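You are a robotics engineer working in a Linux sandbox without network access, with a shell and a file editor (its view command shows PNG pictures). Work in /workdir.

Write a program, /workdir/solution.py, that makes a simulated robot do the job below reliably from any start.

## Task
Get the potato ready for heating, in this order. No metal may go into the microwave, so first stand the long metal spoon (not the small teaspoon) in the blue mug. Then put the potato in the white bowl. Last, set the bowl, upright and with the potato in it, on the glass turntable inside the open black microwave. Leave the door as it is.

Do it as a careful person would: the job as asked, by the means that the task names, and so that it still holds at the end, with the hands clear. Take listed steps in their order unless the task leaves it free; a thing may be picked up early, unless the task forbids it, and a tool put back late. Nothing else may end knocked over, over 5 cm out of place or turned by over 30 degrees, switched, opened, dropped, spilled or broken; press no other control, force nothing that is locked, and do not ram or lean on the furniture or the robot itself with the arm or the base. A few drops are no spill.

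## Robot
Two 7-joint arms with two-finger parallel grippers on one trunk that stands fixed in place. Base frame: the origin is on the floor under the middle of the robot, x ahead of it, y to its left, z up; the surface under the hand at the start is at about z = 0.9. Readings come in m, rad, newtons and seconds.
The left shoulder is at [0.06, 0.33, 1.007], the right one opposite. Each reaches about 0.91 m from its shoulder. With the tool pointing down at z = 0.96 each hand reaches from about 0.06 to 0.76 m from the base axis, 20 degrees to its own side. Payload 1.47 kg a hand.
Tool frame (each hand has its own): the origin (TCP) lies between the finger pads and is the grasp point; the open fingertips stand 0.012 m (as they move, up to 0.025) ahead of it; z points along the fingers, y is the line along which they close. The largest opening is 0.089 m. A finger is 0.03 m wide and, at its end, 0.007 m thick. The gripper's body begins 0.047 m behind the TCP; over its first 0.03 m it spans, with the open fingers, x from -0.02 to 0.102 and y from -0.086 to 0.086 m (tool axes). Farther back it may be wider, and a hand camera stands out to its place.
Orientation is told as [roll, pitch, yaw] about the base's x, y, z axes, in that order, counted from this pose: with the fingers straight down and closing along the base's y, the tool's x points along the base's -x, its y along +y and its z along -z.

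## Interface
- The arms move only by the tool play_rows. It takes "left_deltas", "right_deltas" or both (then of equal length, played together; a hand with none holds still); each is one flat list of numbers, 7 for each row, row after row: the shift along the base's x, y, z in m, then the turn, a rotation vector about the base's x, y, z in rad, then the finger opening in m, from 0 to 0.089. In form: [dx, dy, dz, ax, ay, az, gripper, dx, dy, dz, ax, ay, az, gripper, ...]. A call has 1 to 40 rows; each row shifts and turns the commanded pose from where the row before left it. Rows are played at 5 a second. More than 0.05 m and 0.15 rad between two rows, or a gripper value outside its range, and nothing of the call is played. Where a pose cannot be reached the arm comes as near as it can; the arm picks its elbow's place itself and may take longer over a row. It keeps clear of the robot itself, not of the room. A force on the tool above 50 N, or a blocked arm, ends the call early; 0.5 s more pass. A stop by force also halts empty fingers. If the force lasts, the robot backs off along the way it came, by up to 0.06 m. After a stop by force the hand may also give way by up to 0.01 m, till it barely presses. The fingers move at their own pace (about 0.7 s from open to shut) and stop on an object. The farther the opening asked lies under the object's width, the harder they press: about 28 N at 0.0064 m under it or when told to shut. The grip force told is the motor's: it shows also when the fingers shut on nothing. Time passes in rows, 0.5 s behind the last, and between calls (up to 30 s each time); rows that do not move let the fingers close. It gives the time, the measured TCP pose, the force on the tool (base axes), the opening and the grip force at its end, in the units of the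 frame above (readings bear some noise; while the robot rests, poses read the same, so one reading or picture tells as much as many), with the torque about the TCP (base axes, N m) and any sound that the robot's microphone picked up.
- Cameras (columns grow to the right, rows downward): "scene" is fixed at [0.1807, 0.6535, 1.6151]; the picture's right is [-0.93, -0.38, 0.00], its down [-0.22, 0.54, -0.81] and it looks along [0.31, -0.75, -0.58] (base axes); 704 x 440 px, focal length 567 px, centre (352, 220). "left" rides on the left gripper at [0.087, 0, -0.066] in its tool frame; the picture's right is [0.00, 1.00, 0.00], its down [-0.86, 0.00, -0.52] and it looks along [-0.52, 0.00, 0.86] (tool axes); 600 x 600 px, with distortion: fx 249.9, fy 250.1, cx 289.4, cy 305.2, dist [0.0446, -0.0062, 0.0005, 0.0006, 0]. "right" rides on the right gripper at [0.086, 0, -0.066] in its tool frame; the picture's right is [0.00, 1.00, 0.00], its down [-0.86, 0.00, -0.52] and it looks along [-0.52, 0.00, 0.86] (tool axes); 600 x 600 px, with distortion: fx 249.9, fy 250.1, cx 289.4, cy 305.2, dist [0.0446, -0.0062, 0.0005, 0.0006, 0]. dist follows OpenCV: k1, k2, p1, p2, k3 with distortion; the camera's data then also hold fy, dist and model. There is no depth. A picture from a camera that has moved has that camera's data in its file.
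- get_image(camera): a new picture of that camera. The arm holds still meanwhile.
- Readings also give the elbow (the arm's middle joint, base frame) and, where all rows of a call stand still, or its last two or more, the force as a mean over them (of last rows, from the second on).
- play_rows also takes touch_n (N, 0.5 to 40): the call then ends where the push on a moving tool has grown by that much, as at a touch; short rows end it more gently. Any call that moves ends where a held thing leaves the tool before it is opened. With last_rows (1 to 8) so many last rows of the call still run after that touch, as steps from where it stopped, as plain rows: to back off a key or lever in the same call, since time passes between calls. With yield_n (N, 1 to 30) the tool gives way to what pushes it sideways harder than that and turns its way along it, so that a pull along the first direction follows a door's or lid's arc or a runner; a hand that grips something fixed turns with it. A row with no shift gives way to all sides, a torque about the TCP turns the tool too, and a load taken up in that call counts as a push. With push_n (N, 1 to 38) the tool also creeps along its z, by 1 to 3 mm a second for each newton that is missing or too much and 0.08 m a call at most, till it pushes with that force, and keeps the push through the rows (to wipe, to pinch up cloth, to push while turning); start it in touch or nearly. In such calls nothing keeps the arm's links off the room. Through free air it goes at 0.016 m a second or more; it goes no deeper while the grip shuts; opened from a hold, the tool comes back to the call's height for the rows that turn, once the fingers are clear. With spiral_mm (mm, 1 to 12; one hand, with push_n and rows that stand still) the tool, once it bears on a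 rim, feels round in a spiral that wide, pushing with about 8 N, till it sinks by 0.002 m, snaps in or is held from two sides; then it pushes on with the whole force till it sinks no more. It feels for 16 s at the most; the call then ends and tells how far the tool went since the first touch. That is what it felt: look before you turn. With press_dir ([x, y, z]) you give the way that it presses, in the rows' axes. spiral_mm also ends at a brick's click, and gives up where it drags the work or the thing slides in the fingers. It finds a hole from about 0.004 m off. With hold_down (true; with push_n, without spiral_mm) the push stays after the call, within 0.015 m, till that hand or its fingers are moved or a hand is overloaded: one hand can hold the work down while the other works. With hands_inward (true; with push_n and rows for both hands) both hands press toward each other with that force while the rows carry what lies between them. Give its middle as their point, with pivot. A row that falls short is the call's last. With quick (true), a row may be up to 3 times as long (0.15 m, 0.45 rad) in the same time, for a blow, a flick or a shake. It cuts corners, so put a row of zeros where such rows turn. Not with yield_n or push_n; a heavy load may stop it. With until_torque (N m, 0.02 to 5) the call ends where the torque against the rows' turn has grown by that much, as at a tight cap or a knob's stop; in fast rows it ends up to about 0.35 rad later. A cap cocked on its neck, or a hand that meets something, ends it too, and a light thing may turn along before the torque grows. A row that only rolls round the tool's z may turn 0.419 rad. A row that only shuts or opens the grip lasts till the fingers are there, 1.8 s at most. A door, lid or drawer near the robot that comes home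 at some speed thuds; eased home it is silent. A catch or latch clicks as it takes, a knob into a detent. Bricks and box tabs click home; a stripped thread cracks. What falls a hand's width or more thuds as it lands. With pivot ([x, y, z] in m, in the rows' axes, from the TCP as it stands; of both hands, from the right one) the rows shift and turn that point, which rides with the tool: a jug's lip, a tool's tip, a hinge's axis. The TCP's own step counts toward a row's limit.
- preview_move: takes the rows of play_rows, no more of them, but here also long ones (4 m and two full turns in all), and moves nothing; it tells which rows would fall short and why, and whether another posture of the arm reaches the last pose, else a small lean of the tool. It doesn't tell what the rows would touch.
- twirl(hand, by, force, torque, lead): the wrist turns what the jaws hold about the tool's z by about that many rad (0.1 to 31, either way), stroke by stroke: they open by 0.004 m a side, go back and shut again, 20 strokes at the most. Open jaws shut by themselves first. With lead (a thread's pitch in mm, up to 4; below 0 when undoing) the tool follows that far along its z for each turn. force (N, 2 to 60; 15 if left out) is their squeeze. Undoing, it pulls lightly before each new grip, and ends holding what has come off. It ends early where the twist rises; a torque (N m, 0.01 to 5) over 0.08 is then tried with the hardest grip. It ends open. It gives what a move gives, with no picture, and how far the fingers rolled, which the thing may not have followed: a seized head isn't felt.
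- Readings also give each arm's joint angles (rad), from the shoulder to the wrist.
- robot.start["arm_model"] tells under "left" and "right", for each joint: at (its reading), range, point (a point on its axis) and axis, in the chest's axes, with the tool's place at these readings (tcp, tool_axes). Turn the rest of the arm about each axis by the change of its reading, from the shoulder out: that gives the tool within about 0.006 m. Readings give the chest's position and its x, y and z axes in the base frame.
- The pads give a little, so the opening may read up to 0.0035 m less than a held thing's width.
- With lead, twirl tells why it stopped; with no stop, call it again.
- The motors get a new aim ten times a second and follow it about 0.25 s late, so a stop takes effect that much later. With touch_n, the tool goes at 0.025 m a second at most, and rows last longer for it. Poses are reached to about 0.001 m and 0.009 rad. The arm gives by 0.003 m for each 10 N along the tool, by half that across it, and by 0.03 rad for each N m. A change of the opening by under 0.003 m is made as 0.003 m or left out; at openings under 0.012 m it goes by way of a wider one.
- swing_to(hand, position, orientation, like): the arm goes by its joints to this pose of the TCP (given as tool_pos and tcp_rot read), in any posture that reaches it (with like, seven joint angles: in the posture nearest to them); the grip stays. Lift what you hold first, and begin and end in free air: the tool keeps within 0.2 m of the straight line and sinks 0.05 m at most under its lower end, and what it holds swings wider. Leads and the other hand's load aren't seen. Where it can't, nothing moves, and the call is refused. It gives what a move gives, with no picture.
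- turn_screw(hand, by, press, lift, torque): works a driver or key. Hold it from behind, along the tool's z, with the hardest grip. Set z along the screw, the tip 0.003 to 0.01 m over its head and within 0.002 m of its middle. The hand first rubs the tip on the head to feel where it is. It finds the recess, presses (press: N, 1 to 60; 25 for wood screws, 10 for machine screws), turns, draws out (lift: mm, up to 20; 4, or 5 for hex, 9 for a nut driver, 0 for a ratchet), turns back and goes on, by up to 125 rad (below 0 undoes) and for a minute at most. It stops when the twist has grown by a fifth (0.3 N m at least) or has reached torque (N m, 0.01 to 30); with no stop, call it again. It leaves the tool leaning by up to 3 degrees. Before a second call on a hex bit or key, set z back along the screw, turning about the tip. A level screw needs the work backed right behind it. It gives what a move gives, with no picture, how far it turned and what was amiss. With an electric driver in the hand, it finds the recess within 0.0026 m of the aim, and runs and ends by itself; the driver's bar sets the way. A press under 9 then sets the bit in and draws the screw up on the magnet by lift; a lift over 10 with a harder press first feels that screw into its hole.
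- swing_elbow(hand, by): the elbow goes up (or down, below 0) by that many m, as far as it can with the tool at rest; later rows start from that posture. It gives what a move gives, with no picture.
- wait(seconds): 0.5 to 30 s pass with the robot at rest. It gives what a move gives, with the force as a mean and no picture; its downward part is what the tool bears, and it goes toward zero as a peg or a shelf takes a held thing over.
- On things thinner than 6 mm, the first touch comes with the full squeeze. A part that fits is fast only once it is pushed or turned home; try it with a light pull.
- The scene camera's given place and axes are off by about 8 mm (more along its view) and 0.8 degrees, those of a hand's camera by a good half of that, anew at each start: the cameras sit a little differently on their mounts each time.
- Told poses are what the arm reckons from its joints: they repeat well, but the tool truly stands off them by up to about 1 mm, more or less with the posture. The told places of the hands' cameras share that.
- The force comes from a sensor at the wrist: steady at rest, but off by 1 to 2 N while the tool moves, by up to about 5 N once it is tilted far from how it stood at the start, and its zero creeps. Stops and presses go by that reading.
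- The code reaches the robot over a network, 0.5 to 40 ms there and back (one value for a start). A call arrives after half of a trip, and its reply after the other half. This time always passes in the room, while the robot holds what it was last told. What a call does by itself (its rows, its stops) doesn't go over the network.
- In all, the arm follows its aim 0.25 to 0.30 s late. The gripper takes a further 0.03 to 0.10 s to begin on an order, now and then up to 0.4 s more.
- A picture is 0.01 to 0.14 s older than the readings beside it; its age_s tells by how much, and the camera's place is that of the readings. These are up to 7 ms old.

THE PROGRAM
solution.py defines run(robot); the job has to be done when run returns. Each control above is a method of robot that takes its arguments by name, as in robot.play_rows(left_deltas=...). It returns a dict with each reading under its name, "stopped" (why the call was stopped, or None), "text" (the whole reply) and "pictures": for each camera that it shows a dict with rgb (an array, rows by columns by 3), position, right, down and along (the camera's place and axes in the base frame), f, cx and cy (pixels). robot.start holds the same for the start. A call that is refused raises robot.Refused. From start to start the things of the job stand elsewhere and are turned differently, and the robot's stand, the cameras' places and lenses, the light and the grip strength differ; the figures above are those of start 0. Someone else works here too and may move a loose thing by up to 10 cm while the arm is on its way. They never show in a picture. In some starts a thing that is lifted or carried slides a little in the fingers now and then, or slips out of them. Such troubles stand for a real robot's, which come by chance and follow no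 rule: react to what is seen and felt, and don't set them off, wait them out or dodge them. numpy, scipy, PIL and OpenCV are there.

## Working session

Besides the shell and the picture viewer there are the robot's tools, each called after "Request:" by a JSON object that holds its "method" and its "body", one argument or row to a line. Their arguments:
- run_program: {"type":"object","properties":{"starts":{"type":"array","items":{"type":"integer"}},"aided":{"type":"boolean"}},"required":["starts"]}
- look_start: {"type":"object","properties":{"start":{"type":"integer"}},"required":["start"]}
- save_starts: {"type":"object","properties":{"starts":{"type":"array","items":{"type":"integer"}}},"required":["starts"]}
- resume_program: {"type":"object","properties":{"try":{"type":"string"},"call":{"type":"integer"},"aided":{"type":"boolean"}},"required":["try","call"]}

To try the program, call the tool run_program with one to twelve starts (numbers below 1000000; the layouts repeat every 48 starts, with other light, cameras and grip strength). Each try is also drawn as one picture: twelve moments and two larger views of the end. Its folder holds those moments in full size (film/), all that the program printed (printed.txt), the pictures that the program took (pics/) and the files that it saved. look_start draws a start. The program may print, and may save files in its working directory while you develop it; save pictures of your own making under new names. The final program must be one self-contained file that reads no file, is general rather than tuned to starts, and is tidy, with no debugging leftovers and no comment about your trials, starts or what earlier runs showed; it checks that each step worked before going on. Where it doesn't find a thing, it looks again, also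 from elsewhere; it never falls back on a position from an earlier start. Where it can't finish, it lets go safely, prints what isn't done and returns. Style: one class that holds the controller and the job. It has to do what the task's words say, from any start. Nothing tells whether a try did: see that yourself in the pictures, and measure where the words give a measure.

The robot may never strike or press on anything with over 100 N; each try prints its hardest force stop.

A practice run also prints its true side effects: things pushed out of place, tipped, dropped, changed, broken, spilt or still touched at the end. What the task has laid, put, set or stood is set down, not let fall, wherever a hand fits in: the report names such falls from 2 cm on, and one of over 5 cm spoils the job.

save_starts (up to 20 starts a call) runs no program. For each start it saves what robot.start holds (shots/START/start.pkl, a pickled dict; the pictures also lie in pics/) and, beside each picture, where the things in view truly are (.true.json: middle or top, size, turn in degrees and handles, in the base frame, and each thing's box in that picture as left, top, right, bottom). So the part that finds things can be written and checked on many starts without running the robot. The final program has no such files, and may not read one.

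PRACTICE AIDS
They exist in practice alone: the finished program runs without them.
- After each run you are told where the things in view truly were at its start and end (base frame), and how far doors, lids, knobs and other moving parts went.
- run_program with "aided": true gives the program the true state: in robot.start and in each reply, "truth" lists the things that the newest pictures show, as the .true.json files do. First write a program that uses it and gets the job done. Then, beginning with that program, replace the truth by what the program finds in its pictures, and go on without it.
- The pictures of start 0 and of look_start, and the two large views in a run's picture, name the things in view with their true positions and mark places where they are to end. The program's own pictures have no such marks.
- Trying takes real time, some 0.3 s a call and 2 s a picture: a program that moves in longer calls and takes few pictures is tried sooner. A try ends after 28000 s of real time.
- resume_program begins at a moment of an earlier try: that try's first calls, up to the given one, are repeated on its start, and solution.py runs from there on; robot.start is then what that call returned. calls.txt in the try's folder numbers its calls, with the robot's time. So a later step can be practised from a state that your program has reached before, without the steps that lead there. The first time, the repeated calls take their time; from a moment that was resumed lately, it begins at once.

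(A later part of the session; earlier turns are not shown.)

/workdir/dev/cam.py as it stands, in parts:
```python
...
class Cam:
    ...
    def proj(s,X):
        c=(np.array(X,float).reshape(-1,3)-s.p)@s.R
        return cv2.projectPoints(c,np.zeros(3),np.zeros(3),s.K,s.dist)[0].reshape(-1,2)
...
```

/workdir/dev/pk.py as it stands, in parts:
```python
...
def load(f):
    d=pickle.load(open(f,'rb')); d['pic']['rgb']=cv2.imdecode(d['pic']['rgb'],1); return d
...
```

```bash
cd /workdir; cat src/d_job.py; cat src/x_aid.py
```

```text
    # ------------------------------------------------------------ looking round

    def get_ready(self):
        """Put the left camera over the counter, out of the right arm's way, and find the microwave."""
        if not self.go_to([(np.array([0.30, 0.33, 1.36]), hand_axes(-80, 22))], hand="left"):
            raise Unfinished("the left arm cannot get out of the way")
        for y, heading in ((-0.17, 0), (-0.2, -20), (-0.1, 20)):
            if self.oven is None and self.go_to([(np.array([0.42, y, 1.27]), hand_axes(heading, 30))]):
                self.look("first")
        if self.oven is None:
            raise Unfinished("the microwave is not to be seen")
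        if self.go_to([(self.in_oven(-0.38, 0, COUNTER + 0.25), hand_axes(self.oven.heading, 38))]):
            self.look("oven")

    def survey(self):
        """Look over the counter in front of the microwave, from the place that is nearest for the arm."""
        middle = self.in_oven(-0.55, 0, COUNTER + 0.37)
        poses = [(middle + 0.085 * level(heading) - [0.02, 0, 0], hand_axes(heading, -12)) for heading in (0, 180)]
        self.set_fingers(WIDE)
        if self.start_on([Plan(merit=0, poses=[pose]) for pose in poses]) is None:
            raise Unfinished("there is no way to a place to look from")
        self.look("survey")
        self.look("survey", "left")

    def start_on(self, plans):
        """Go to the first pose of the best plan that the arm can carry out; give that plan, or None."""
        rated = []
        for plan in sorted(plans, key=lambda plan: -plan.merit)[:30]:
            posture = self.best_posture("right", plan.poses, plan.ends)
            if posture is not None:
                rated.append((plan.merit + posture.merit, plan))
            if len(rated) == 4:
                break
        for _, plan in sorted(rated, key=lambda pair: -pair[0]):
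            if self.go_to(plan.poses, ends=plan.ends):
                return plan
            if self.state["stopped"]:
                break
        return None

    def close_in(self, planner, name):
        """Hover over a thing until a look from there shows it where the plan has it; give that plan."""
        plan = None
        for _ in range(4):
            plans = planner()
            near = [new for new in plans if plan and new.kind == plan.kind and norm(new.poses[0][0] - plan.poses[0][0]) < 0.03]
            if near and self.room_for(near[0].poses, ends=near[0].ends) > 0.004:
                return near[0]
            plan = self.start_on(plans)
            if plan is None:
                return None
            self.note("plan", name, plan.kind, plan.merit)
            self.look("above" + name)
        return None

    # ------------------------------------------------------------ the spoon

    def spoon_plans(self):
        along = unit(self.spoon.end - self.spoon.tip)
        slope = np.degrees(np.arcsin(along[2]))
        plans = []
        for tilt, roll in itertools.product((0, -12, 12), (0, 15, -15, 28, -28)):
            r = turn(along, roll) @ hand_axes(heading_of(along), slope - 27 + tilt)
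            p = self.spoon.tip + SPOON_GRIP * along - 0.013 * r[:, 2]
            p[2] += max(0, COUNTER + 0.002 - (hand_points(0.01) @ r.T + p)[:, 2].min())
            above, lifted = (p - 0.08 * r[:, 2], r), (p + 0.115 * UP - 0.02 * level(heading_of(along)), r)
            gap = self.tool_gap(hand_points(0.04), [above, (p, r), lifted], ["spoon", "counter"])
            if gap > 0.004:
                held = Record(tip=r.T @ (self.spoon.tip - p), end=r.T @ (self.spoon.end - p))
                plans.append(Plan(kind=(tilt, roll), merit=min(gap, 0.012) - 0.0002 * (abs(tilt) + abs(roll)),
                                    poses=[above, (p, r), lifted], held=held))
        return plans

    def mug_plans(self, held):
        """Ways to bring the held spoon head first into the mug, so that it leans as it will come to rest."""
        along = unit(held.end - held.tip)
        own = axes(along, np.array([0, 1.0, 0]))
        spoon = np.vstack([np.linspace(held.tip, held.end, 12), held.tip + 0.03 * along + [[0, 0.02, 0], [0, -0.02, 0]]])
        shut, slack = hand_points(0.01), hand_points(0.04)
        plans = []
        for heading, (side, lean, cost) in itertools.product(range(-30, 211, 15), MUG_LEANS):
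            def pose(lean, offset, z):
                way = level(heading + side)
                r = axes(UP + np.tan(np.radians(lean)) * way, level(heading + 90)) @ own.T
                return at_height(self.mug.centre + offset * way, z) - r @ held.tip, r
            over, down = pose(lean / 3, 0, COUNTER + MUG_HEIGHT + 0.025), pose(lean, -0.0005 * lean, COUNTER + MUG_FLOOR)
            half = pose(lean / 2, -0.0001 * lean, COUNTER + 0.05)
            before, away = (over[0] - 0.075 * level(heading), over[1]), (down[0] - 0.06 * down[1][:, 2] + 0.02 * UP, down[1])
            gap = min(self.tool_gap(shut, [before, over, half, down], ["spoon"]), self.tool_gap(slack, [down, away], ["spoon"]),
                      self.tool_gap(spoon, [before, over, half, down], ["spoon", "mug", "mug handle", "counter"]) + 0.01)
            if gap > 0.008:
                merit = min(gap, 0.025) - cost - 0.00006 * abs(heading - 105)
                plans.append(Plan(kind=(heading, side), merit=merit, poses=[before, over, half, down, away], load=spoon))
        return plans

    def stand_spoon(self):
        self.survey()
        self.set_fingers(0.04)
        plan = self.close_in(self.spoon_plans, "spoon")
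        if plan is None:
            raise Unfinished("no way to the spoon")
        above, grasp, lifted = plan.poses
        self.follow([above, (grasp[0] - 0.03 * grasp[1][:, 2], grasp[1])])
        self.look("nearspoon")
        self.follow([grasp], touch_n=4)
        self.look("atspoon")
        self.set_fingers(0.0)
        self.follow([lifted], 0.08)
        self.look("liftspoon")
        self.spoon, held = None, plan.held
        self.held = held
        self.load = np.linspace(held.tip, held.end, 12)
        plan = self.close_in(lambda: self.mug_plans(self.held), "mug")
        if plan is None:
            raise Unfinished("no way to the mug")
        self.look("beforemug", "left")
        held = self.held
        before, over, half, down, away = plan.poses
        self.follow([over], 0.08)
        self.look("overmug")
        self.follow([half, down, (down[0] - 0.01 * UP, down[1])], touch_n=2.5)
        self.note("down", down[0])
        self.look("inmug")
        self.set_fingers(0.04, 5)
        self.load = None
        self.follow([away], 0.06)
        self.look("awaymug")
        p, r = down
        self.spoon = Record(tip=p + r @ held.tip, end=p + r @ held.end, doubt=0.02)

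    # ------------------------------------------------------------ the potato

    def potato_plans(self):
        wide, holding = hand_points(WIDE), hand_points(0.075)
        plans = []
        for flip, off, tilt, roll in itertools.product((0, 180), (0, 12, -12), (0, 15, -15), (0, 12, -12, 22, -22)):
            r = hand_axes(self.potato.heading + flip + off, tilt, roll)
            p = self.potato.centre + (0.008 + 0.0002 * abs(roll)) * UP
            above = (p - 0.09 * r[:, 2], r)
            gap = min(self.tool_gap(wide, [above, (p, r)], ["potato", "counter"]), self.tool_gap(wide, [(p, r)], ["potato"]) + 0.01)
            if gap < 0.004:
                continue
            for heading in (-15, 15, -45, 45, 75):
                twist = (heading - self.potato.heading + 90) % 180 - 90
                q, s = at_height(self.bowl, p[2] + BOWL_FLOOR), turn(UP, twist) @ r
                room = self.tool_gap(holding, [(q + 0.1 * UP, s), (q, s)], ["potato", "bowl", "counter"])
                if room > 0.01:
                    merit = (min(gap, 0.02) + min(room, 0.02) - 0.0003 * (abs(off) + abs(roll)) - 0.0002 * abs(tilt)
                             - 0.00005 * abs(heading + 20))
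                    plans.append(Plan(kind=(flip, off, tilt, roll, heading), merit=merit,
                                        poses=[above, (p, r), (p + 0.11 * UP, r), (q + 0.1 * UP, s), (q, s)]))
        return plans

    def fill_bowl(self):
        self.survey()
        plan = self.close_in(self.potato_plans, "potato")
        if plan is None:
            raise Unfinished("no way to the potato")
        above, grasp, lifted, over, down = plan.poses
        self.follow([above, (grasp[0] - 0.045 * grasp[1][:, 2], grasp[1])])
        self.look("nearpotato")
        self.follow([grasp], touch_n=4)
        self.look("atpotato")
        self.set_fingers(0.0)
        self.follow([lifted], 0.08)
        self.look("liftpotato")
        self.follow([over], 0.1)
        self.look("overbowl")
        down = (at_height(self.bowl, down[0][2]), down[1])
        self.follow([(down[0] + 0.07 * UP, down[1]), (down[0] - 0.01 * UP, down[1])], touch_n=2.5)
        self.note("down", down[0])
        self.set_fingers(min(WIDE, self.state["right_opening"] + 0.014), 5)
        self.follow([(down[0] + 0.1 * UP, down[1])], 0.06)
        self.look("awaypotato")

    # ------------------------------------------------------------ the bowl

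    @staticmethod
    def rim_hold(foot, side, heading, raised=0.0):
        """The pose with the bowl's wall between the fingers, on its left (1) or right (-1) side, or raised off it."""
        wall = turn([1, 0, 0], -side * RIM_FLARE) @ UP
        sine, cosine = np.sin(np.radians(RIM_PITCH)), np.cos(np.radians(RIM_PITCH))
        r = axes(cosine * level(0) - sine * wall, -sine * level(0) - cosine * wall)
        p = [0, side * RIM_OUT, RIM_UP] + raised * unit(wall - r[:, 2])
        return foot + turn(UP, heading) @ p, turn(UP, heading) @ r

    def oven_poses(self, side):
        """The hand's way with the bowl from before the microwave to the turntable's front, and out without it."""
        entry = self.oven.heading + side * RIM_ENTRY
        stations = [(-0.26, 0.035, 0), (-0.095, 0.035, 0), (-0.074, 0.01, 0), (-0.074, 0, 0), (-0.074, 0, 0.06), (-0.16, 0, 0.07)]
        return [self.rim_hold(self.in_oven(x, 0, TURNTABLE + z), side, entry, raised) for x, z, raised in stations]

    def bowl_plans(self):
        plans = []
        porch = self.in_oven(-0.26, 0, TURNTABLE + 0.035)
        ends = {side: self.postures_before(self.oven_poses(side)) for side in (1, -1)}
        for side, off in itertools.product((1, -1), range(-120, 121, 15)):
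            entry = self.oven.heading + side * RIM_ENTRY
            p, r = grasp = self.rim_hold(self.bowl, side, entry + off)
            above = self.rim_hold(self.bowl, side, entry + off, 0.07)
            raised = at_height(self.bowl, porch[2])
            carry = [self.rim_hold(raised + share * (porch - raised), side, entry + (1 - share) * off)
                     for share in np.linspace(0, 1, 7)]
            load = np.vstack([hand_points(0.016), (bowl_points() + self.bowl - p) @ r])
            gap = min(self.tool_gap(hand_points(RIM_OPENING), [above, grasp], ["bowl", "potato", "counter"]),
                      self.tool_gap(load, [grasp] + carry, ["bowl", "potato", "counter"]))
            if gap > 0.006:
                beside = self.tool_gap(hand_points(RIM_OPENING), [grasp], ["bowl", "counter"])
                merit = min(gap, 0.025) + 2 * min(beside, 0.001) - 0.00003 * abs(off) - 0.002 * side
                plans.append(Plan(kind=(side, off), merit=merit, poses=[above, grasp, *carry], ends=ends[side]))
        return plans

    def push_plans(self):
        """The way to slide the bowl to the turntable's middle with both fingertips against its rim."""
        goal = self.in_oven(-0.003, 0)
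        heading = self.oven.heading + np.clip((heading_of(goal - self.bowl) - self.oven.heading + 180) % 360 - 180, -25, 25)
        r, way = hand_axes(heading, 62), level(heading)
        touch = at_height(self.bowl, TURNTABLE + BOWL_HEIGHT - 0.003) - 0.07 * way - 0.0226 * r[:, 2]
        poses = [(touch + along * way, r) for along in (-0.09, -0.02, (goal - self.bowl) @ way)]
        return [Plan(kind=0, merit=0, poses=poses)]

    def load_oven(self):
        self.survey()
        self.set_fingers(RIM_OPENING)
        plan = self.close_in(self.bowl_plans, "bowl")
        if plan is None:
            raise Unfinished("no way to the bowl")
        side, _ = plan.kind
        above, grasp, *carry = plan.poses
        self.follow([above])
        self.follow([grasp], touch_n=4)
        self.look("atbowl")
        self.set_fingers(0.0)
        self.follow([(grasp[0] + 0.015 * UP, grasp[1])], 0.04)
        self.look("bowlup")
        self.follow(carry, 0.1)
        inside = self.oven_poses(side)[1:]
        if not self.free_the_elbow(inside):
            raise Unfinished("the arm cannot reach into the microwave")
        self.note("plan elbow", self.room_for(inside))
        self.look("porch")
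        mouth, low, down, out, back = inside
        self.follow([(mouth[0] - 0.06 * level(self.oven.heading), mouth[1])], 0.1)
        self.follow([mouth, low, (down[0] - 0.01 * UP, down[1])], touch_n=3)
        shift = self.pose()[0] - down[0]
        self.note("down", shift.round(4))
        self.look("set")
        self.set_fingers(RIM_OPENING, 3)
        self.look("opened")
        self.follow([(out[0] + shift, out[1])], touch_n=4)
        self.follow([(back[0] + shift, back[1])], 0.08)
        self.look("out")
        self.set_fingers(0.05)
        self.go_to([(self.in_oven(-0.30, 0, COUNTER + 0.2), hand_axes(self.oven.heading, 35))])
        self.look("inoven")
        plan = self.start_on(self.push_plans())
        if plan is None:
            raise Unfinished("no way to push the bowl")
        self.look("beforepush")
        self.follow(plan.poses[1:2])
        self.follow(plan.poses[2:], touch_n=10)
        self.note("pushed")
        self.look("pushed")
        self.follow(plan.poses[:1], 0.08)
        self.go_to([(self.in_oven(-0.30, 0, COUNTER + 0.2), hand_axes(self.oven.heading, 35))])
        self.look("final")

    def run(self):
        self.get_ready()
        self.stand_spoon()
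        self.fill_bowl()
        self.load_oven()

    # ------------------------------------------------------------ dev
    def note(self, *what):
        s = self.state
        print(f"{s['time']:6.1f}", *what, f"| p={s['right_tool_pos']} F={s['right_force']} M={s['right_moment']} o={s['right_opening']} q={s['right_joint angles']}")

    def take(self, reply):
        self.state = reply
        extra = [l for l in reply['text'].split('\n') if l and not l.startswith(('left', 'right', 'time', 'chest', 'truth'))]
        if reply['stopped'] or extra:
            self.note('STOP', str(reply['stopped'])[:110], [e[:150] for e in extra if not e.startswith('stopped')])

    def look(self, tag, hand="right"):
        import pickle
        r = self.robot.get_image(camera=hand)
        self.count = getattr(self, 'count', 0) + 1
        if r['pictures']:
            pic = dict(r['pictures'][hand]); pic['rgb'] = cv2.imencode('.png', pic['rgb'])[1]
            pickle.dump({'pic': pic, 'truth': r['truth'], 'last': {k: v for k, v in self.state.items() if k not in ('pictures', 'truth', 'text')}}, open(f'p{self.count:02d}_{tag}_{hand}.pkl', 'wb'))
        self.take_truth(r['truth'], tag)
        if tag == 'atspoon': self.held0 = None
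        if tag == 'abovemug':
            self.held0 = self.held0 or self.held
            self.held = self.truly_held(self.held0)

    def truly_held(self, held):
        t = self.latest.get('spoon'); p, r = self.pose()
        c = r.T @ (np.array(t['centre']) - p); c0 = self.spoon_centre_in_hand
        a = np.degrees(np.arctan2(c[0], c[2]) - np.arctan2(c0[0], c0[2]))
        self.note('spoon in hand', c0.round(3), c.round(3), round(a, 1))
        R = turn([0, 1, 0], a); shift = c - R @ c0
        return Record(tip=R @ held.tip + shift, end=R @ held.end + shift)

    def take_truth(self, truth, tag=''):
        p, r = self.pose()
        for t in truth:
            n = t['name']
            c = np.array(t.get('centre', t.get('top', [0, 0, 0])), float)
            if n in ('spoon', 'mug', 'potato', 'cereal bowl') and c[1] < 0.5:
                self.__dict__.setdefault('latest', {})[n] = t
                key = (t['centre'], t['yaw'], t['tilt'])
                old = self.__dict__.setdefault('seen', {}).get(n)
                if old is None or norm(np.subtract(old[0], key[0])) > 0.0015 or abs(old[2] - key[2]) > 1:
                    self.seen[n] = key
                    print(f"{self.state['time']:6.1f}    truth", tag, n, key, t['foot_top_z'], 'in hand', (r.T @ (c - p)).round(3), self.state['right_opening'])
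            if n == 'microwave cavity' and tag:
                self.oven = Record(centre=c, heading=t['yaw'] + 90)
            if n == 'cereal bowl':
                self.bowl = at_height(c, c[2] - 0.034)
            if n == 'mug' and c[1] < 0.5:
                self.mug = Record(centre=at_height(c - 0.019 * level(t['yaw']), COUNTER), handle=t['yaw'])
            if n == 'potato':
                self.potato = Record(centre=c, heading=t['yaw'])
            if n == 'spoon' and tag == 'atspoon':
                self.spoon_centre_in_hand = r.T @ (c - p)
            if n == 'spoon' and t['tilt'] < 40 and tag in ('', 'first', 'oven', 'survey', 'abovespoon') and c[2] < 0.97:
                u = level(t['yaw'] + 180)
                self.spoon = Record(tip=at_height(c - 0.082 * u, 0.912), end=at_height(c + 0.085 * u, 0.997), doubt=0.0)


def run(robot):
    job = PotatoJob(robot)
    job.take_truth(robot.start['truth'])
    try:
        job.run()
    except Unfinished as why:
        print('UNFINISHED', why)
```

```bash
cd /workdir; cat dev/pk.py dev/cam.py dev/pr.sh; ls runs/016_start0; ls runs; mkdir -p /tmp/v; python3 dev/pk.py /tmp/v/m.png 4 450 runs/016_start0/p0[1-9]* runs/016_start0/p1[0-2]*
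```

```text
import pickle,cv2,glob,numpy as np
def load(f):
    d=pickle.load(open(f,'rb')); d['pic']['rgb']=cv2.imdecode(d['pic']['rgb'],1); return d
def bgr(f): return load(f)['pic']['rgb'][:,:,::-1].copy()
def mont(fs,out,cols=3,w=None):
    from montage import montage
    montage([bgr(f) for f in fs],out,cols,w,[f.split('/')[-1][:-4] for f in fs])
if __name__=='__main__':
    import sys
    fs=[f for a in sys.argv[4:] for f in sorted(glob.glob(a))]
    mont(fs,sys.argv[1],int(sys.argv[2]),int(sys.argv[3]))
import numpy as np, cv2, json
class Cam:
    def __init__(s,d,rgb=None):
        s.p=np.array(d['position'],float); s.R=np.column_stack([d['right'],d['down'],d['along']]).astype(float)
        s.K=np.array([[d['f'],0,d['cx']],[0,d.get('fy',d['f']),d['cy']],[0,0,1.]]); s.dist=np.array(d.get('dist',[0]*5),float)
        s.rgb=d['rgb'] if rgb is None else rgb
    @staticmethod
    def load(f):
        return Cam(json.load(open(f+'.json')),cv2.imread(f+'.png')[:,:,::-1].copy())
    def rays(s,uv):
        n=cv2.undistortPoints(np.array(uv,float).reshape(-1,1,2),s.K,s.dist).reshape(-1,2)
        d=np.c_[n,np.ones(len(n))]@s.R.T
        return d/np.linalg.norm(d,axis=1)[:,None]
    def onz(s,uv,z):
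        d=s.rays(uv); return s.p+d*((z-s.p[2])/d[:,2])[:,None]
    def proj(s,X):
        c=(np.array(X,float).reshape(-1,3)-s.p)@s.R
        return cv2.projectPoints(c,np.zeros(3),np.zeros(3),s.K,s.dist)[0].reshape(-1,2)
def tri(obs):
    A=np.zeros((3,3));b=np.zeros(3);L=[]
    for c,uv in obs:
        d=c.rays(uv)[0];M=np.eye(3)-np.outer(d,d);A+=M;b+=M@c.p;L.append((M,c.p))
    X=np.linalg.solve(A,b); return X,max(np.linalg.norm(M@(X-p)) for M,p in L)
cut -c1-${2:-260} /workdir/runs/$1*/printed.txt | sed 's/the force on the tool changed by as much as was asked.*\[\] |/TOUCH/; s/ q=.*//'
calls.txt
film
film.png
p01_first_right.pkl
p02_oven_right.pkl
p03_survey_right.pkl
p04_survey_left.pkl
p05_abovespoon_right.pkl
p06_nearspoon_right.pkl
p07_atspoon_right.pkl
p08_liftspoon_right.pkl
p09_abovemug_right.pkl
p10_beforemug_left.pkl
p11_overmug_right.pkl
p12_inmug_right.pkl
p13_awaymug_right.pkl
p14_survey_right.pkl
p15_survey_left.pkl
p16_abovepotato_right.pkl
p17_nearpotato_right.pkl
p18_atpotato_right.pkl
p19_liftpotato_right.pkl
p20_overbowl_right.pkl
p21_awaypotato_right.pkl
p22_survey_right.pkl
p23_survey_left.pkl
p24_abovebowl_right.pkl
p25_atbowl_right.pkl
p26_bowlup_right.pkl
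p27_porch_right.pkl
p28_set_right.pkl
p29_opened_right.pkl
p30_out_right.pkl
p31_inoven_right.pkl
p32_beforepush_right.pkl
p33_pushed_right.pkl
p34_final_right.pkl
pics
printed.txt
solution.py
004_start0
005_start12
006_start0
007_start0
008_start0
009_start0
010_start0
011_start0
011_start17
012_start17
013_start17
014_start17
015_start17
016_start0
016_start1
016_start15
016_start17
016_start4
016_start9
```

View /tmp/v/m.png

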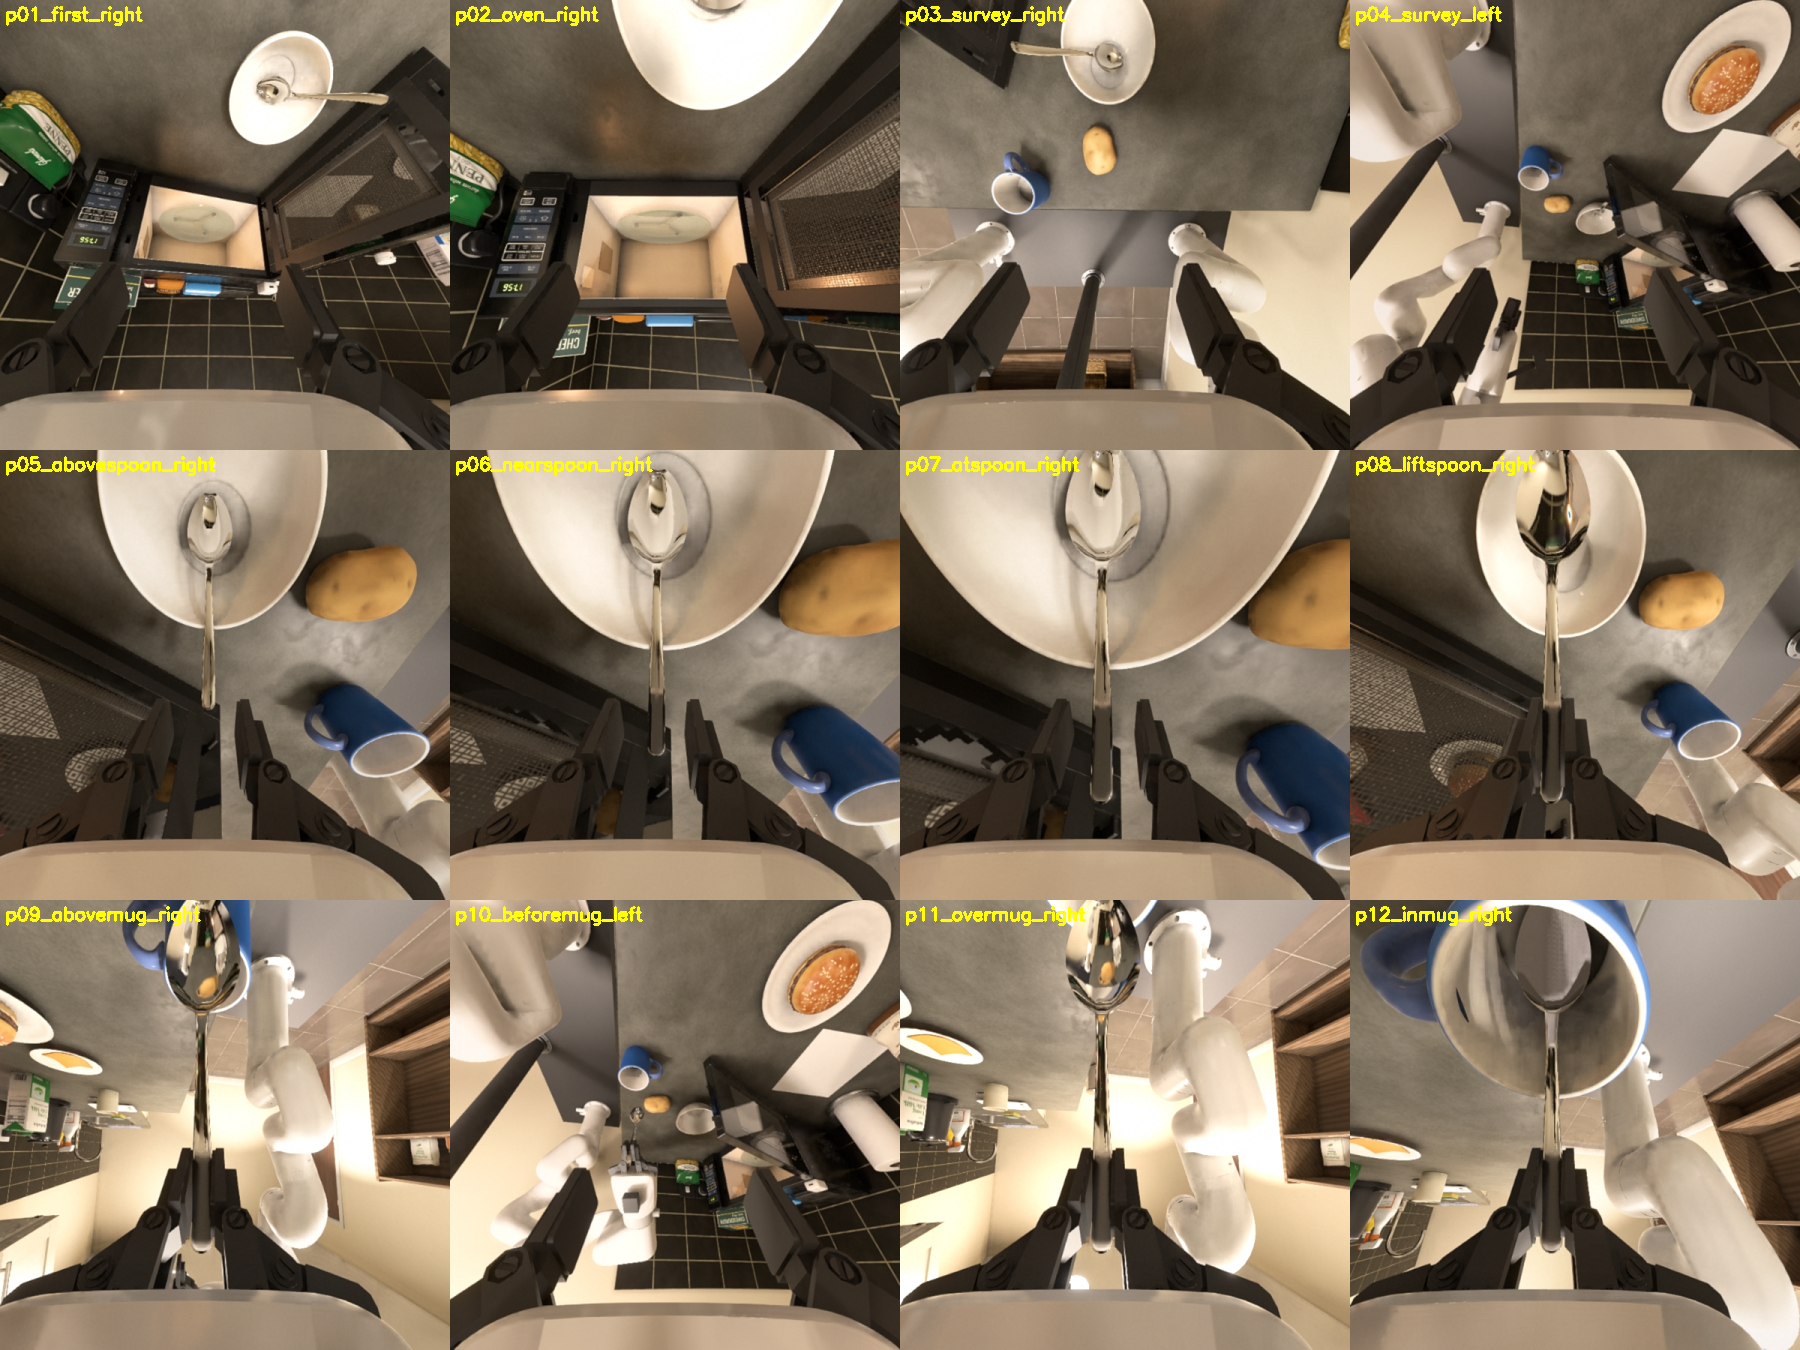

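```bash
cd /workdir; python3 dev/pk.py /tmp/v/m.png 6 320 'runs/016_start0/p1[3-9]*' 'runs/016_start0/p[23]*'; cat runs/016_start0/calls.txt | head -5; python3 - <<'E'
import sys; sys.path.insert(0,'dev')
import pk
d=pk.load('runs/016_start0/p03_survey_right.pkl')
print({k:v for k,v in d['pic'].items() if k!='rgb'})
for t in d['truth']: print(t)
E
```

```text
1 8.7 s play_rows
2 9.8 s play_rows
3 12.0 s play_rows
4 13.0 s swing_to
5 14.2 s play_rows
{'position': array([ 0.3092, -0.0797,  1.3531]), 'right': array([-0.0054, -1.    , -0.0021]), 'down': array([-0.9452,  0.0045,  0.3267]), 'along': array([-0.3267,  0.0038, -0.9452]), 'f': 249.9, 'cx': 289.4, 'cy': 305.2, 'fy': 250.1, 'dist': array([ 0.0446, -0.0062,  0.0005,  0.0006,  0.    ]), 'model': 'radial', 'age_s': 0.107}
{'name': 'spoon', 'centre': [0.475, -0.014, 0.959], 'size': [0.189, 0.039, 0.018], 'yaw': -81.0, 'tilt': 33, 'foot_top_z': [0.9, 1.018], 'handles': [[0.471, 0.008, 0.973]]}
{'name': 'mug', 'centre': [0.269, 0.11, 0.947], 'size': [0.116, 0.078, 0.095], 'yaw': 8.0, 'tilt': 0, 'foot_top_z': [0.9, 0.995], 'handles': [[0.322, 0.118, 0.955]]}
{'name': 'potato', 'centre': [0.332, -0.047, 0.926], 'size': [0.091, 0.066, 0.053], 'yaw': -166.0, 'tilt': 0, 'foot_top_z': [0.9, 0.953]}
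{'name': 'cereal bowl', 'centre': [0.48, -0.07, 0.934], 'size': [0.15, 0.148, 0.068], 'yaw': -90.0, 'tilt': 0, 'foot_top_z': [0.9, 0.968]}
```

View /tmp/v/m.png

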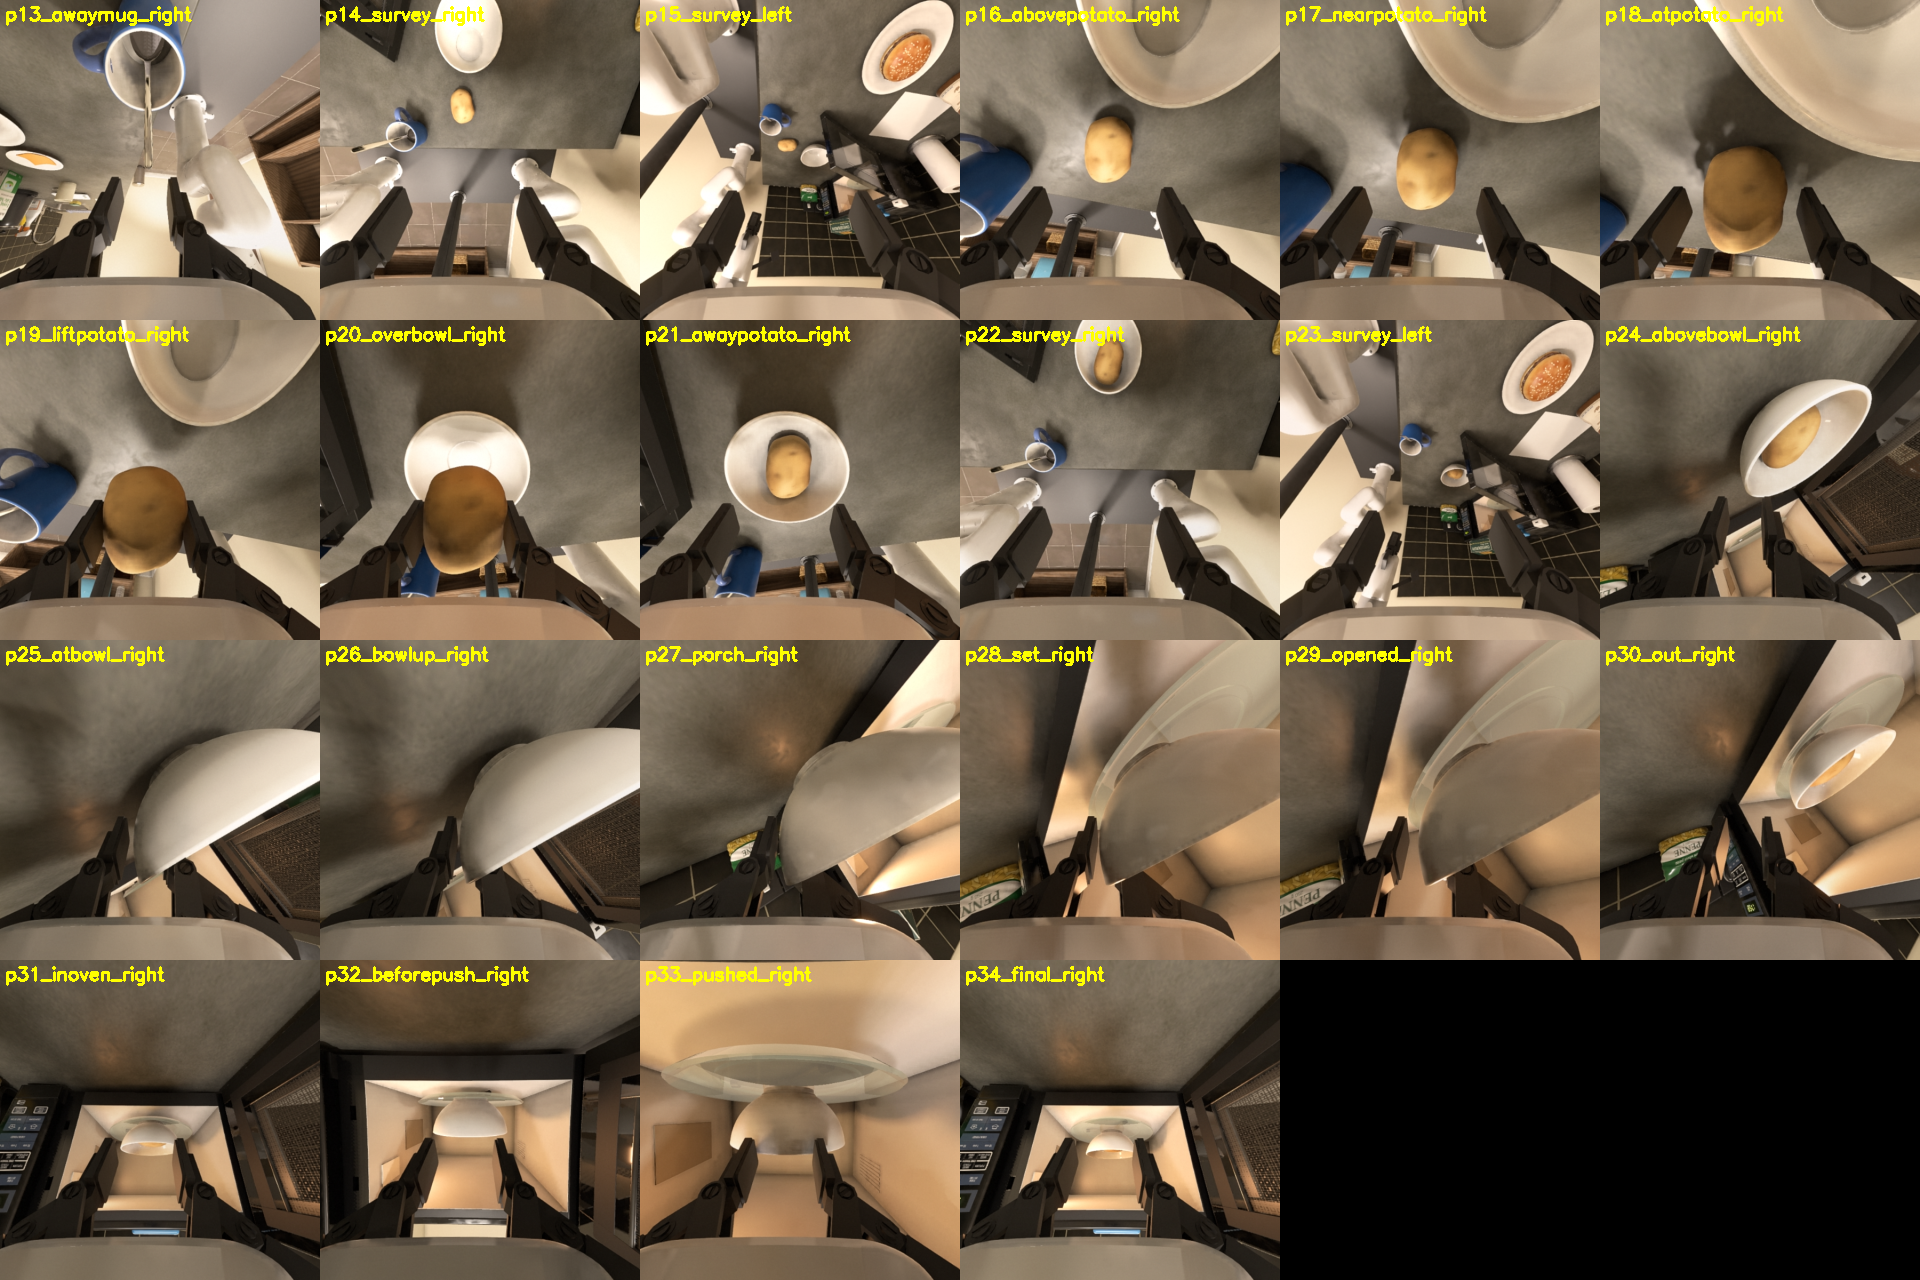

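```bash
cd /workdir; cat > dev/col.py <<'E'
import sys,glob; sys.path.insert(0,'/workdir/dev')
import pk,numpy as np,cv2
from cam import Cam
def chroma(c): c=np.log(np.asarray(c,float)+6); return np.array([c[...,0]-c[...,2], c[...,1]-(c[...,0]+c[...,2])/2, c.mean(-1)]).T
for f in sorted(glob.glob('runs/016*/p*_survey_right.pkl')+glob.glob('runs/016*/p*_abovepotato_right.pkl')+glob.glob('runs/016*/p*_abovebowl_right.pkl')+glob.glob('runs/016*/p04_survey_left.pkl')):
    if 'p2' in f and 'survey' in f or 'p14' in f: continue
    d=pk.load(f); c=Cam(d['pic']); rgb=cv2.GaussianBlur(c.rgb,(0,0),1.5)
    def at(P):
        uv=c.proj(P).round().astype(int); ok=(uv>=0).all(1)&(uv<600).all(1)&((P-c.p)@c.R[:,2]>0); uv=uv[ok]
        return chroma(rgb[uv[:,1],uv[:,0]]) if len(uv) else np.full((1,3),np.nan)
    T={t['name']:t for t in d['truth'] if t.get('centre',[0,9])[1]<0.5}
    g=np.array([[x,y,0.9] for x in np.arange(0.22,0.6,0.02) for y in np.arange(-0.4,0.2,0.02)])
    base=np.median(at(g),0); s=f'{f[9:-4]:34s} counter {base.round(2)} all {np.median(chroma(rgb[::8,::8].reshape(-1,3)),0).round(2)}'
    rs=np.random.default_rng(0).uniform(-1,1,(60,3))
    if 'potato' in T:
        v=at(np.array(T['potato']['centre'])+rs*0.015)-base; s+=f' pot {np.percentile(v[:,0],[5,95]).round(2)} {np.median(v[:,1:],0).round(2)}'
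    if 'cereal bowl' in T:
        a=np.linspace(0,6.28,30); v=at(np.array(T['cereal bowl']['centre'])+np.c_[0.062*np.cos(a),0.062*np.sin(a),0*a+0.025])-base; s+=f' bowl {np.median(v,0).round(2)}'
    if 'mug' in T:
        v=at(np.array(T['mug']['centre'])+rs*0.04)-base; s+=f' mug {np.percentile(v[:,0],10).round(2)}'
    print(s)
E
python3 dev/col.py 2>/dev/null
```

```text
start0/p03_survey_right            counter [0.27 0.04 4.63] all [0.28 0.03 4.8 ] pot [0.12 0.53] [0.08 0.64] bowl [-0.05 -0.02  0.63] mug -0.81
start0/p04_survey_left             counter [0.32 0.04 4.38] all [0.31 0.02 4.62] pot [0.42 0.55] [0.08 0.67] bowl [-0.07 -0.03  0.65] mug -1.21
start0/p16_abovepotato_right       counter [0.26 0.04 4.78] all [0.28 0.03 4.82] pot [0.29 0.53] [0.09 0.45] bowl [ 0.09 -0.01  0.31] mug -1.18
start0/p24_abovebowl_right         counter [0.29 0.04 4.51] all [0.3  0.03 4.5 ] pot [0.23 0.49] [0.09 0.63] bowl [-0.14 -0.02  0.84] mug nan
start1/p03_survey_right            counter [0.24 0.01 4.54] all [0.26 0.01 4.61] pot [0.32 0.62] [0.09 0.56] bowl [-0.06 -0.02  0.58] mug -0.23
start1/p04_survey_left             counter [0.33 0.03 4.4 ] all [0.32 0.01 4.53] pot [0.36 0.55] [0.09 0.7 ] bowl [-0.07 -0.02  0.57] mug -1.32
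start1/p16_abovepotato_right       counter [0.24 0.02 4.55] all [0.25 0.01 4.57] pot [0.57 0.68] [0.11 0.15] bowl [-0.07 -0.02  0.58] mug -1.42
start1/p24_abovebowl_right         counter [0.25 0.02 4.41] all [0.25 0.02 4.42] pot [-0.18  0.52] [-0.02  0.75] bowl [-0.1  -0.02  0.87] mug nan
start15/p03_survey_right           counter [0.33 0.04 4.87] all [0.36 0.04 4.97] pot [0.03 0.46] [0.13 0.51] bowl [-0.06 -0.01  0.52] mug -0.8
start15/p04_survey_left            counter [0.23 0.05 4.72] all [0.22 0.04 4.83] pot [0.25 0.42] [0.07 0.59] bowl [-0.08 -0.02  0.55] mug -1.35
start15/p16_abovepotato_right      counter [0.35 0.04 4.63] all [0.32 0.03 4.8 ] pot [0.29 0.7 ] [0.1  0.25] bowl [-0.07 -0.02  0.57] mug -0.06
start15/p24_abovebowl_right        counter [0.37 0.05 4.51] all [0.37 0.04 4.54] pot [0.2  0.53] [0.08 0.61] bowl [-0.13 -0.03  0.81] mug -0.14
start17/p03_survey_right           counter [0.31 0.05 4.63] all [0.32 0.04 4.76] pot [0.28 0.58] [0.1 0.5] bowl [-0.07 -0.02  0.63] mug -0.28
start17/p04_survey_left            counter [0.28 0.06 4.31] all [0.27 0.05 4.59] pot [0.55 0.63] [0.08 0.42] bowl [-0.09 -0.03  0.66] mug -1.31
start17/p16_abovepotato_right      counter [0.27 0.04 4.63] all [0.32 0.04 4.59] pot [0.45 0.61] [0.1 0.5] bowl [-0.08 -0.02  0.67] mug -1.22
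start17/p24_abovebowl_right        counter [0.32 0.05 4.6 ] all [0.32 0.04 4.53] pot [-0.2   0.48] [0.08 0.61] bowl [-0.16 -0.03  0.87] mug -0.04
start4/p03_survey_right            counter [0.26 0.03 4.49] all [0.28 0.03 4.63] pot [0.62 0.79] [ 0.11 -0.03] bowl [-0.04 -0.02  0.57] mug -0.79
start4/p04_survey_left             counter [0.27 0.05 4.46] all [0.26 0.03 4.62] pot [0.65 0.77] [ 0.11 -0.09] bowl [-0.06 -0.02  0.55] mug -1.13
start4/p16_abovepotato_right       counter [0.27 0.03 4.52] all [0.32 0.04 4.23] pot [0.52 0.58] [0.09 0.33] bowl [ 0.02 -0.01  0.64] mug 0.07
start4/p24_abovebowl_right         counter [0.28 0.04 4.44] all [0.27 0.03 4.48] pot [-0.15  0.52] [0.09 0.61] bowl [-0.14 -0.03  0.92] mug -0.12
start9/p03_survey_right            counter [0.08 0.03 4.8 ] all [0.12 0.03 4.89] pot [0.5  0.67] [0.09 0.3 ] bowl [-0.03 -0.02  0.55] mug -0.7
start9/p04_survey_left             counter [0.21 0.03 4.62] all [0.21 0.01 4.67] pot [0.5  0.58] [0.09 0.38] bowl [-0.07 -0.02  0.56] mug -1.34
start9/p16_abovepotato_right       counter [0.09 0.04 4.64] all [0.13 0.04 4.55] pot [0.53 0.63] [0.1  0.42] bowl [ 0.1   0.   -0.45] mug -1.22
start9/p24_abovebowl_right         counter [0.11 0.04 4.53] all [0.11 0.04 4.58] pot [-0.11  0.5 ] [0.08 0.75] bowl [-0.11 -0.02  0.96] mug -0.09
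```

```bash
cd /workdir; python3 dev/pk.py /tmp/v/m.png 6 320 'runs/016*/p01*' 'runs/016*/p03_survey_right*' 'runs/016*/p*_overmug*' 'runs/016*/p*_beforemug*'
```

```text
(no output)
```

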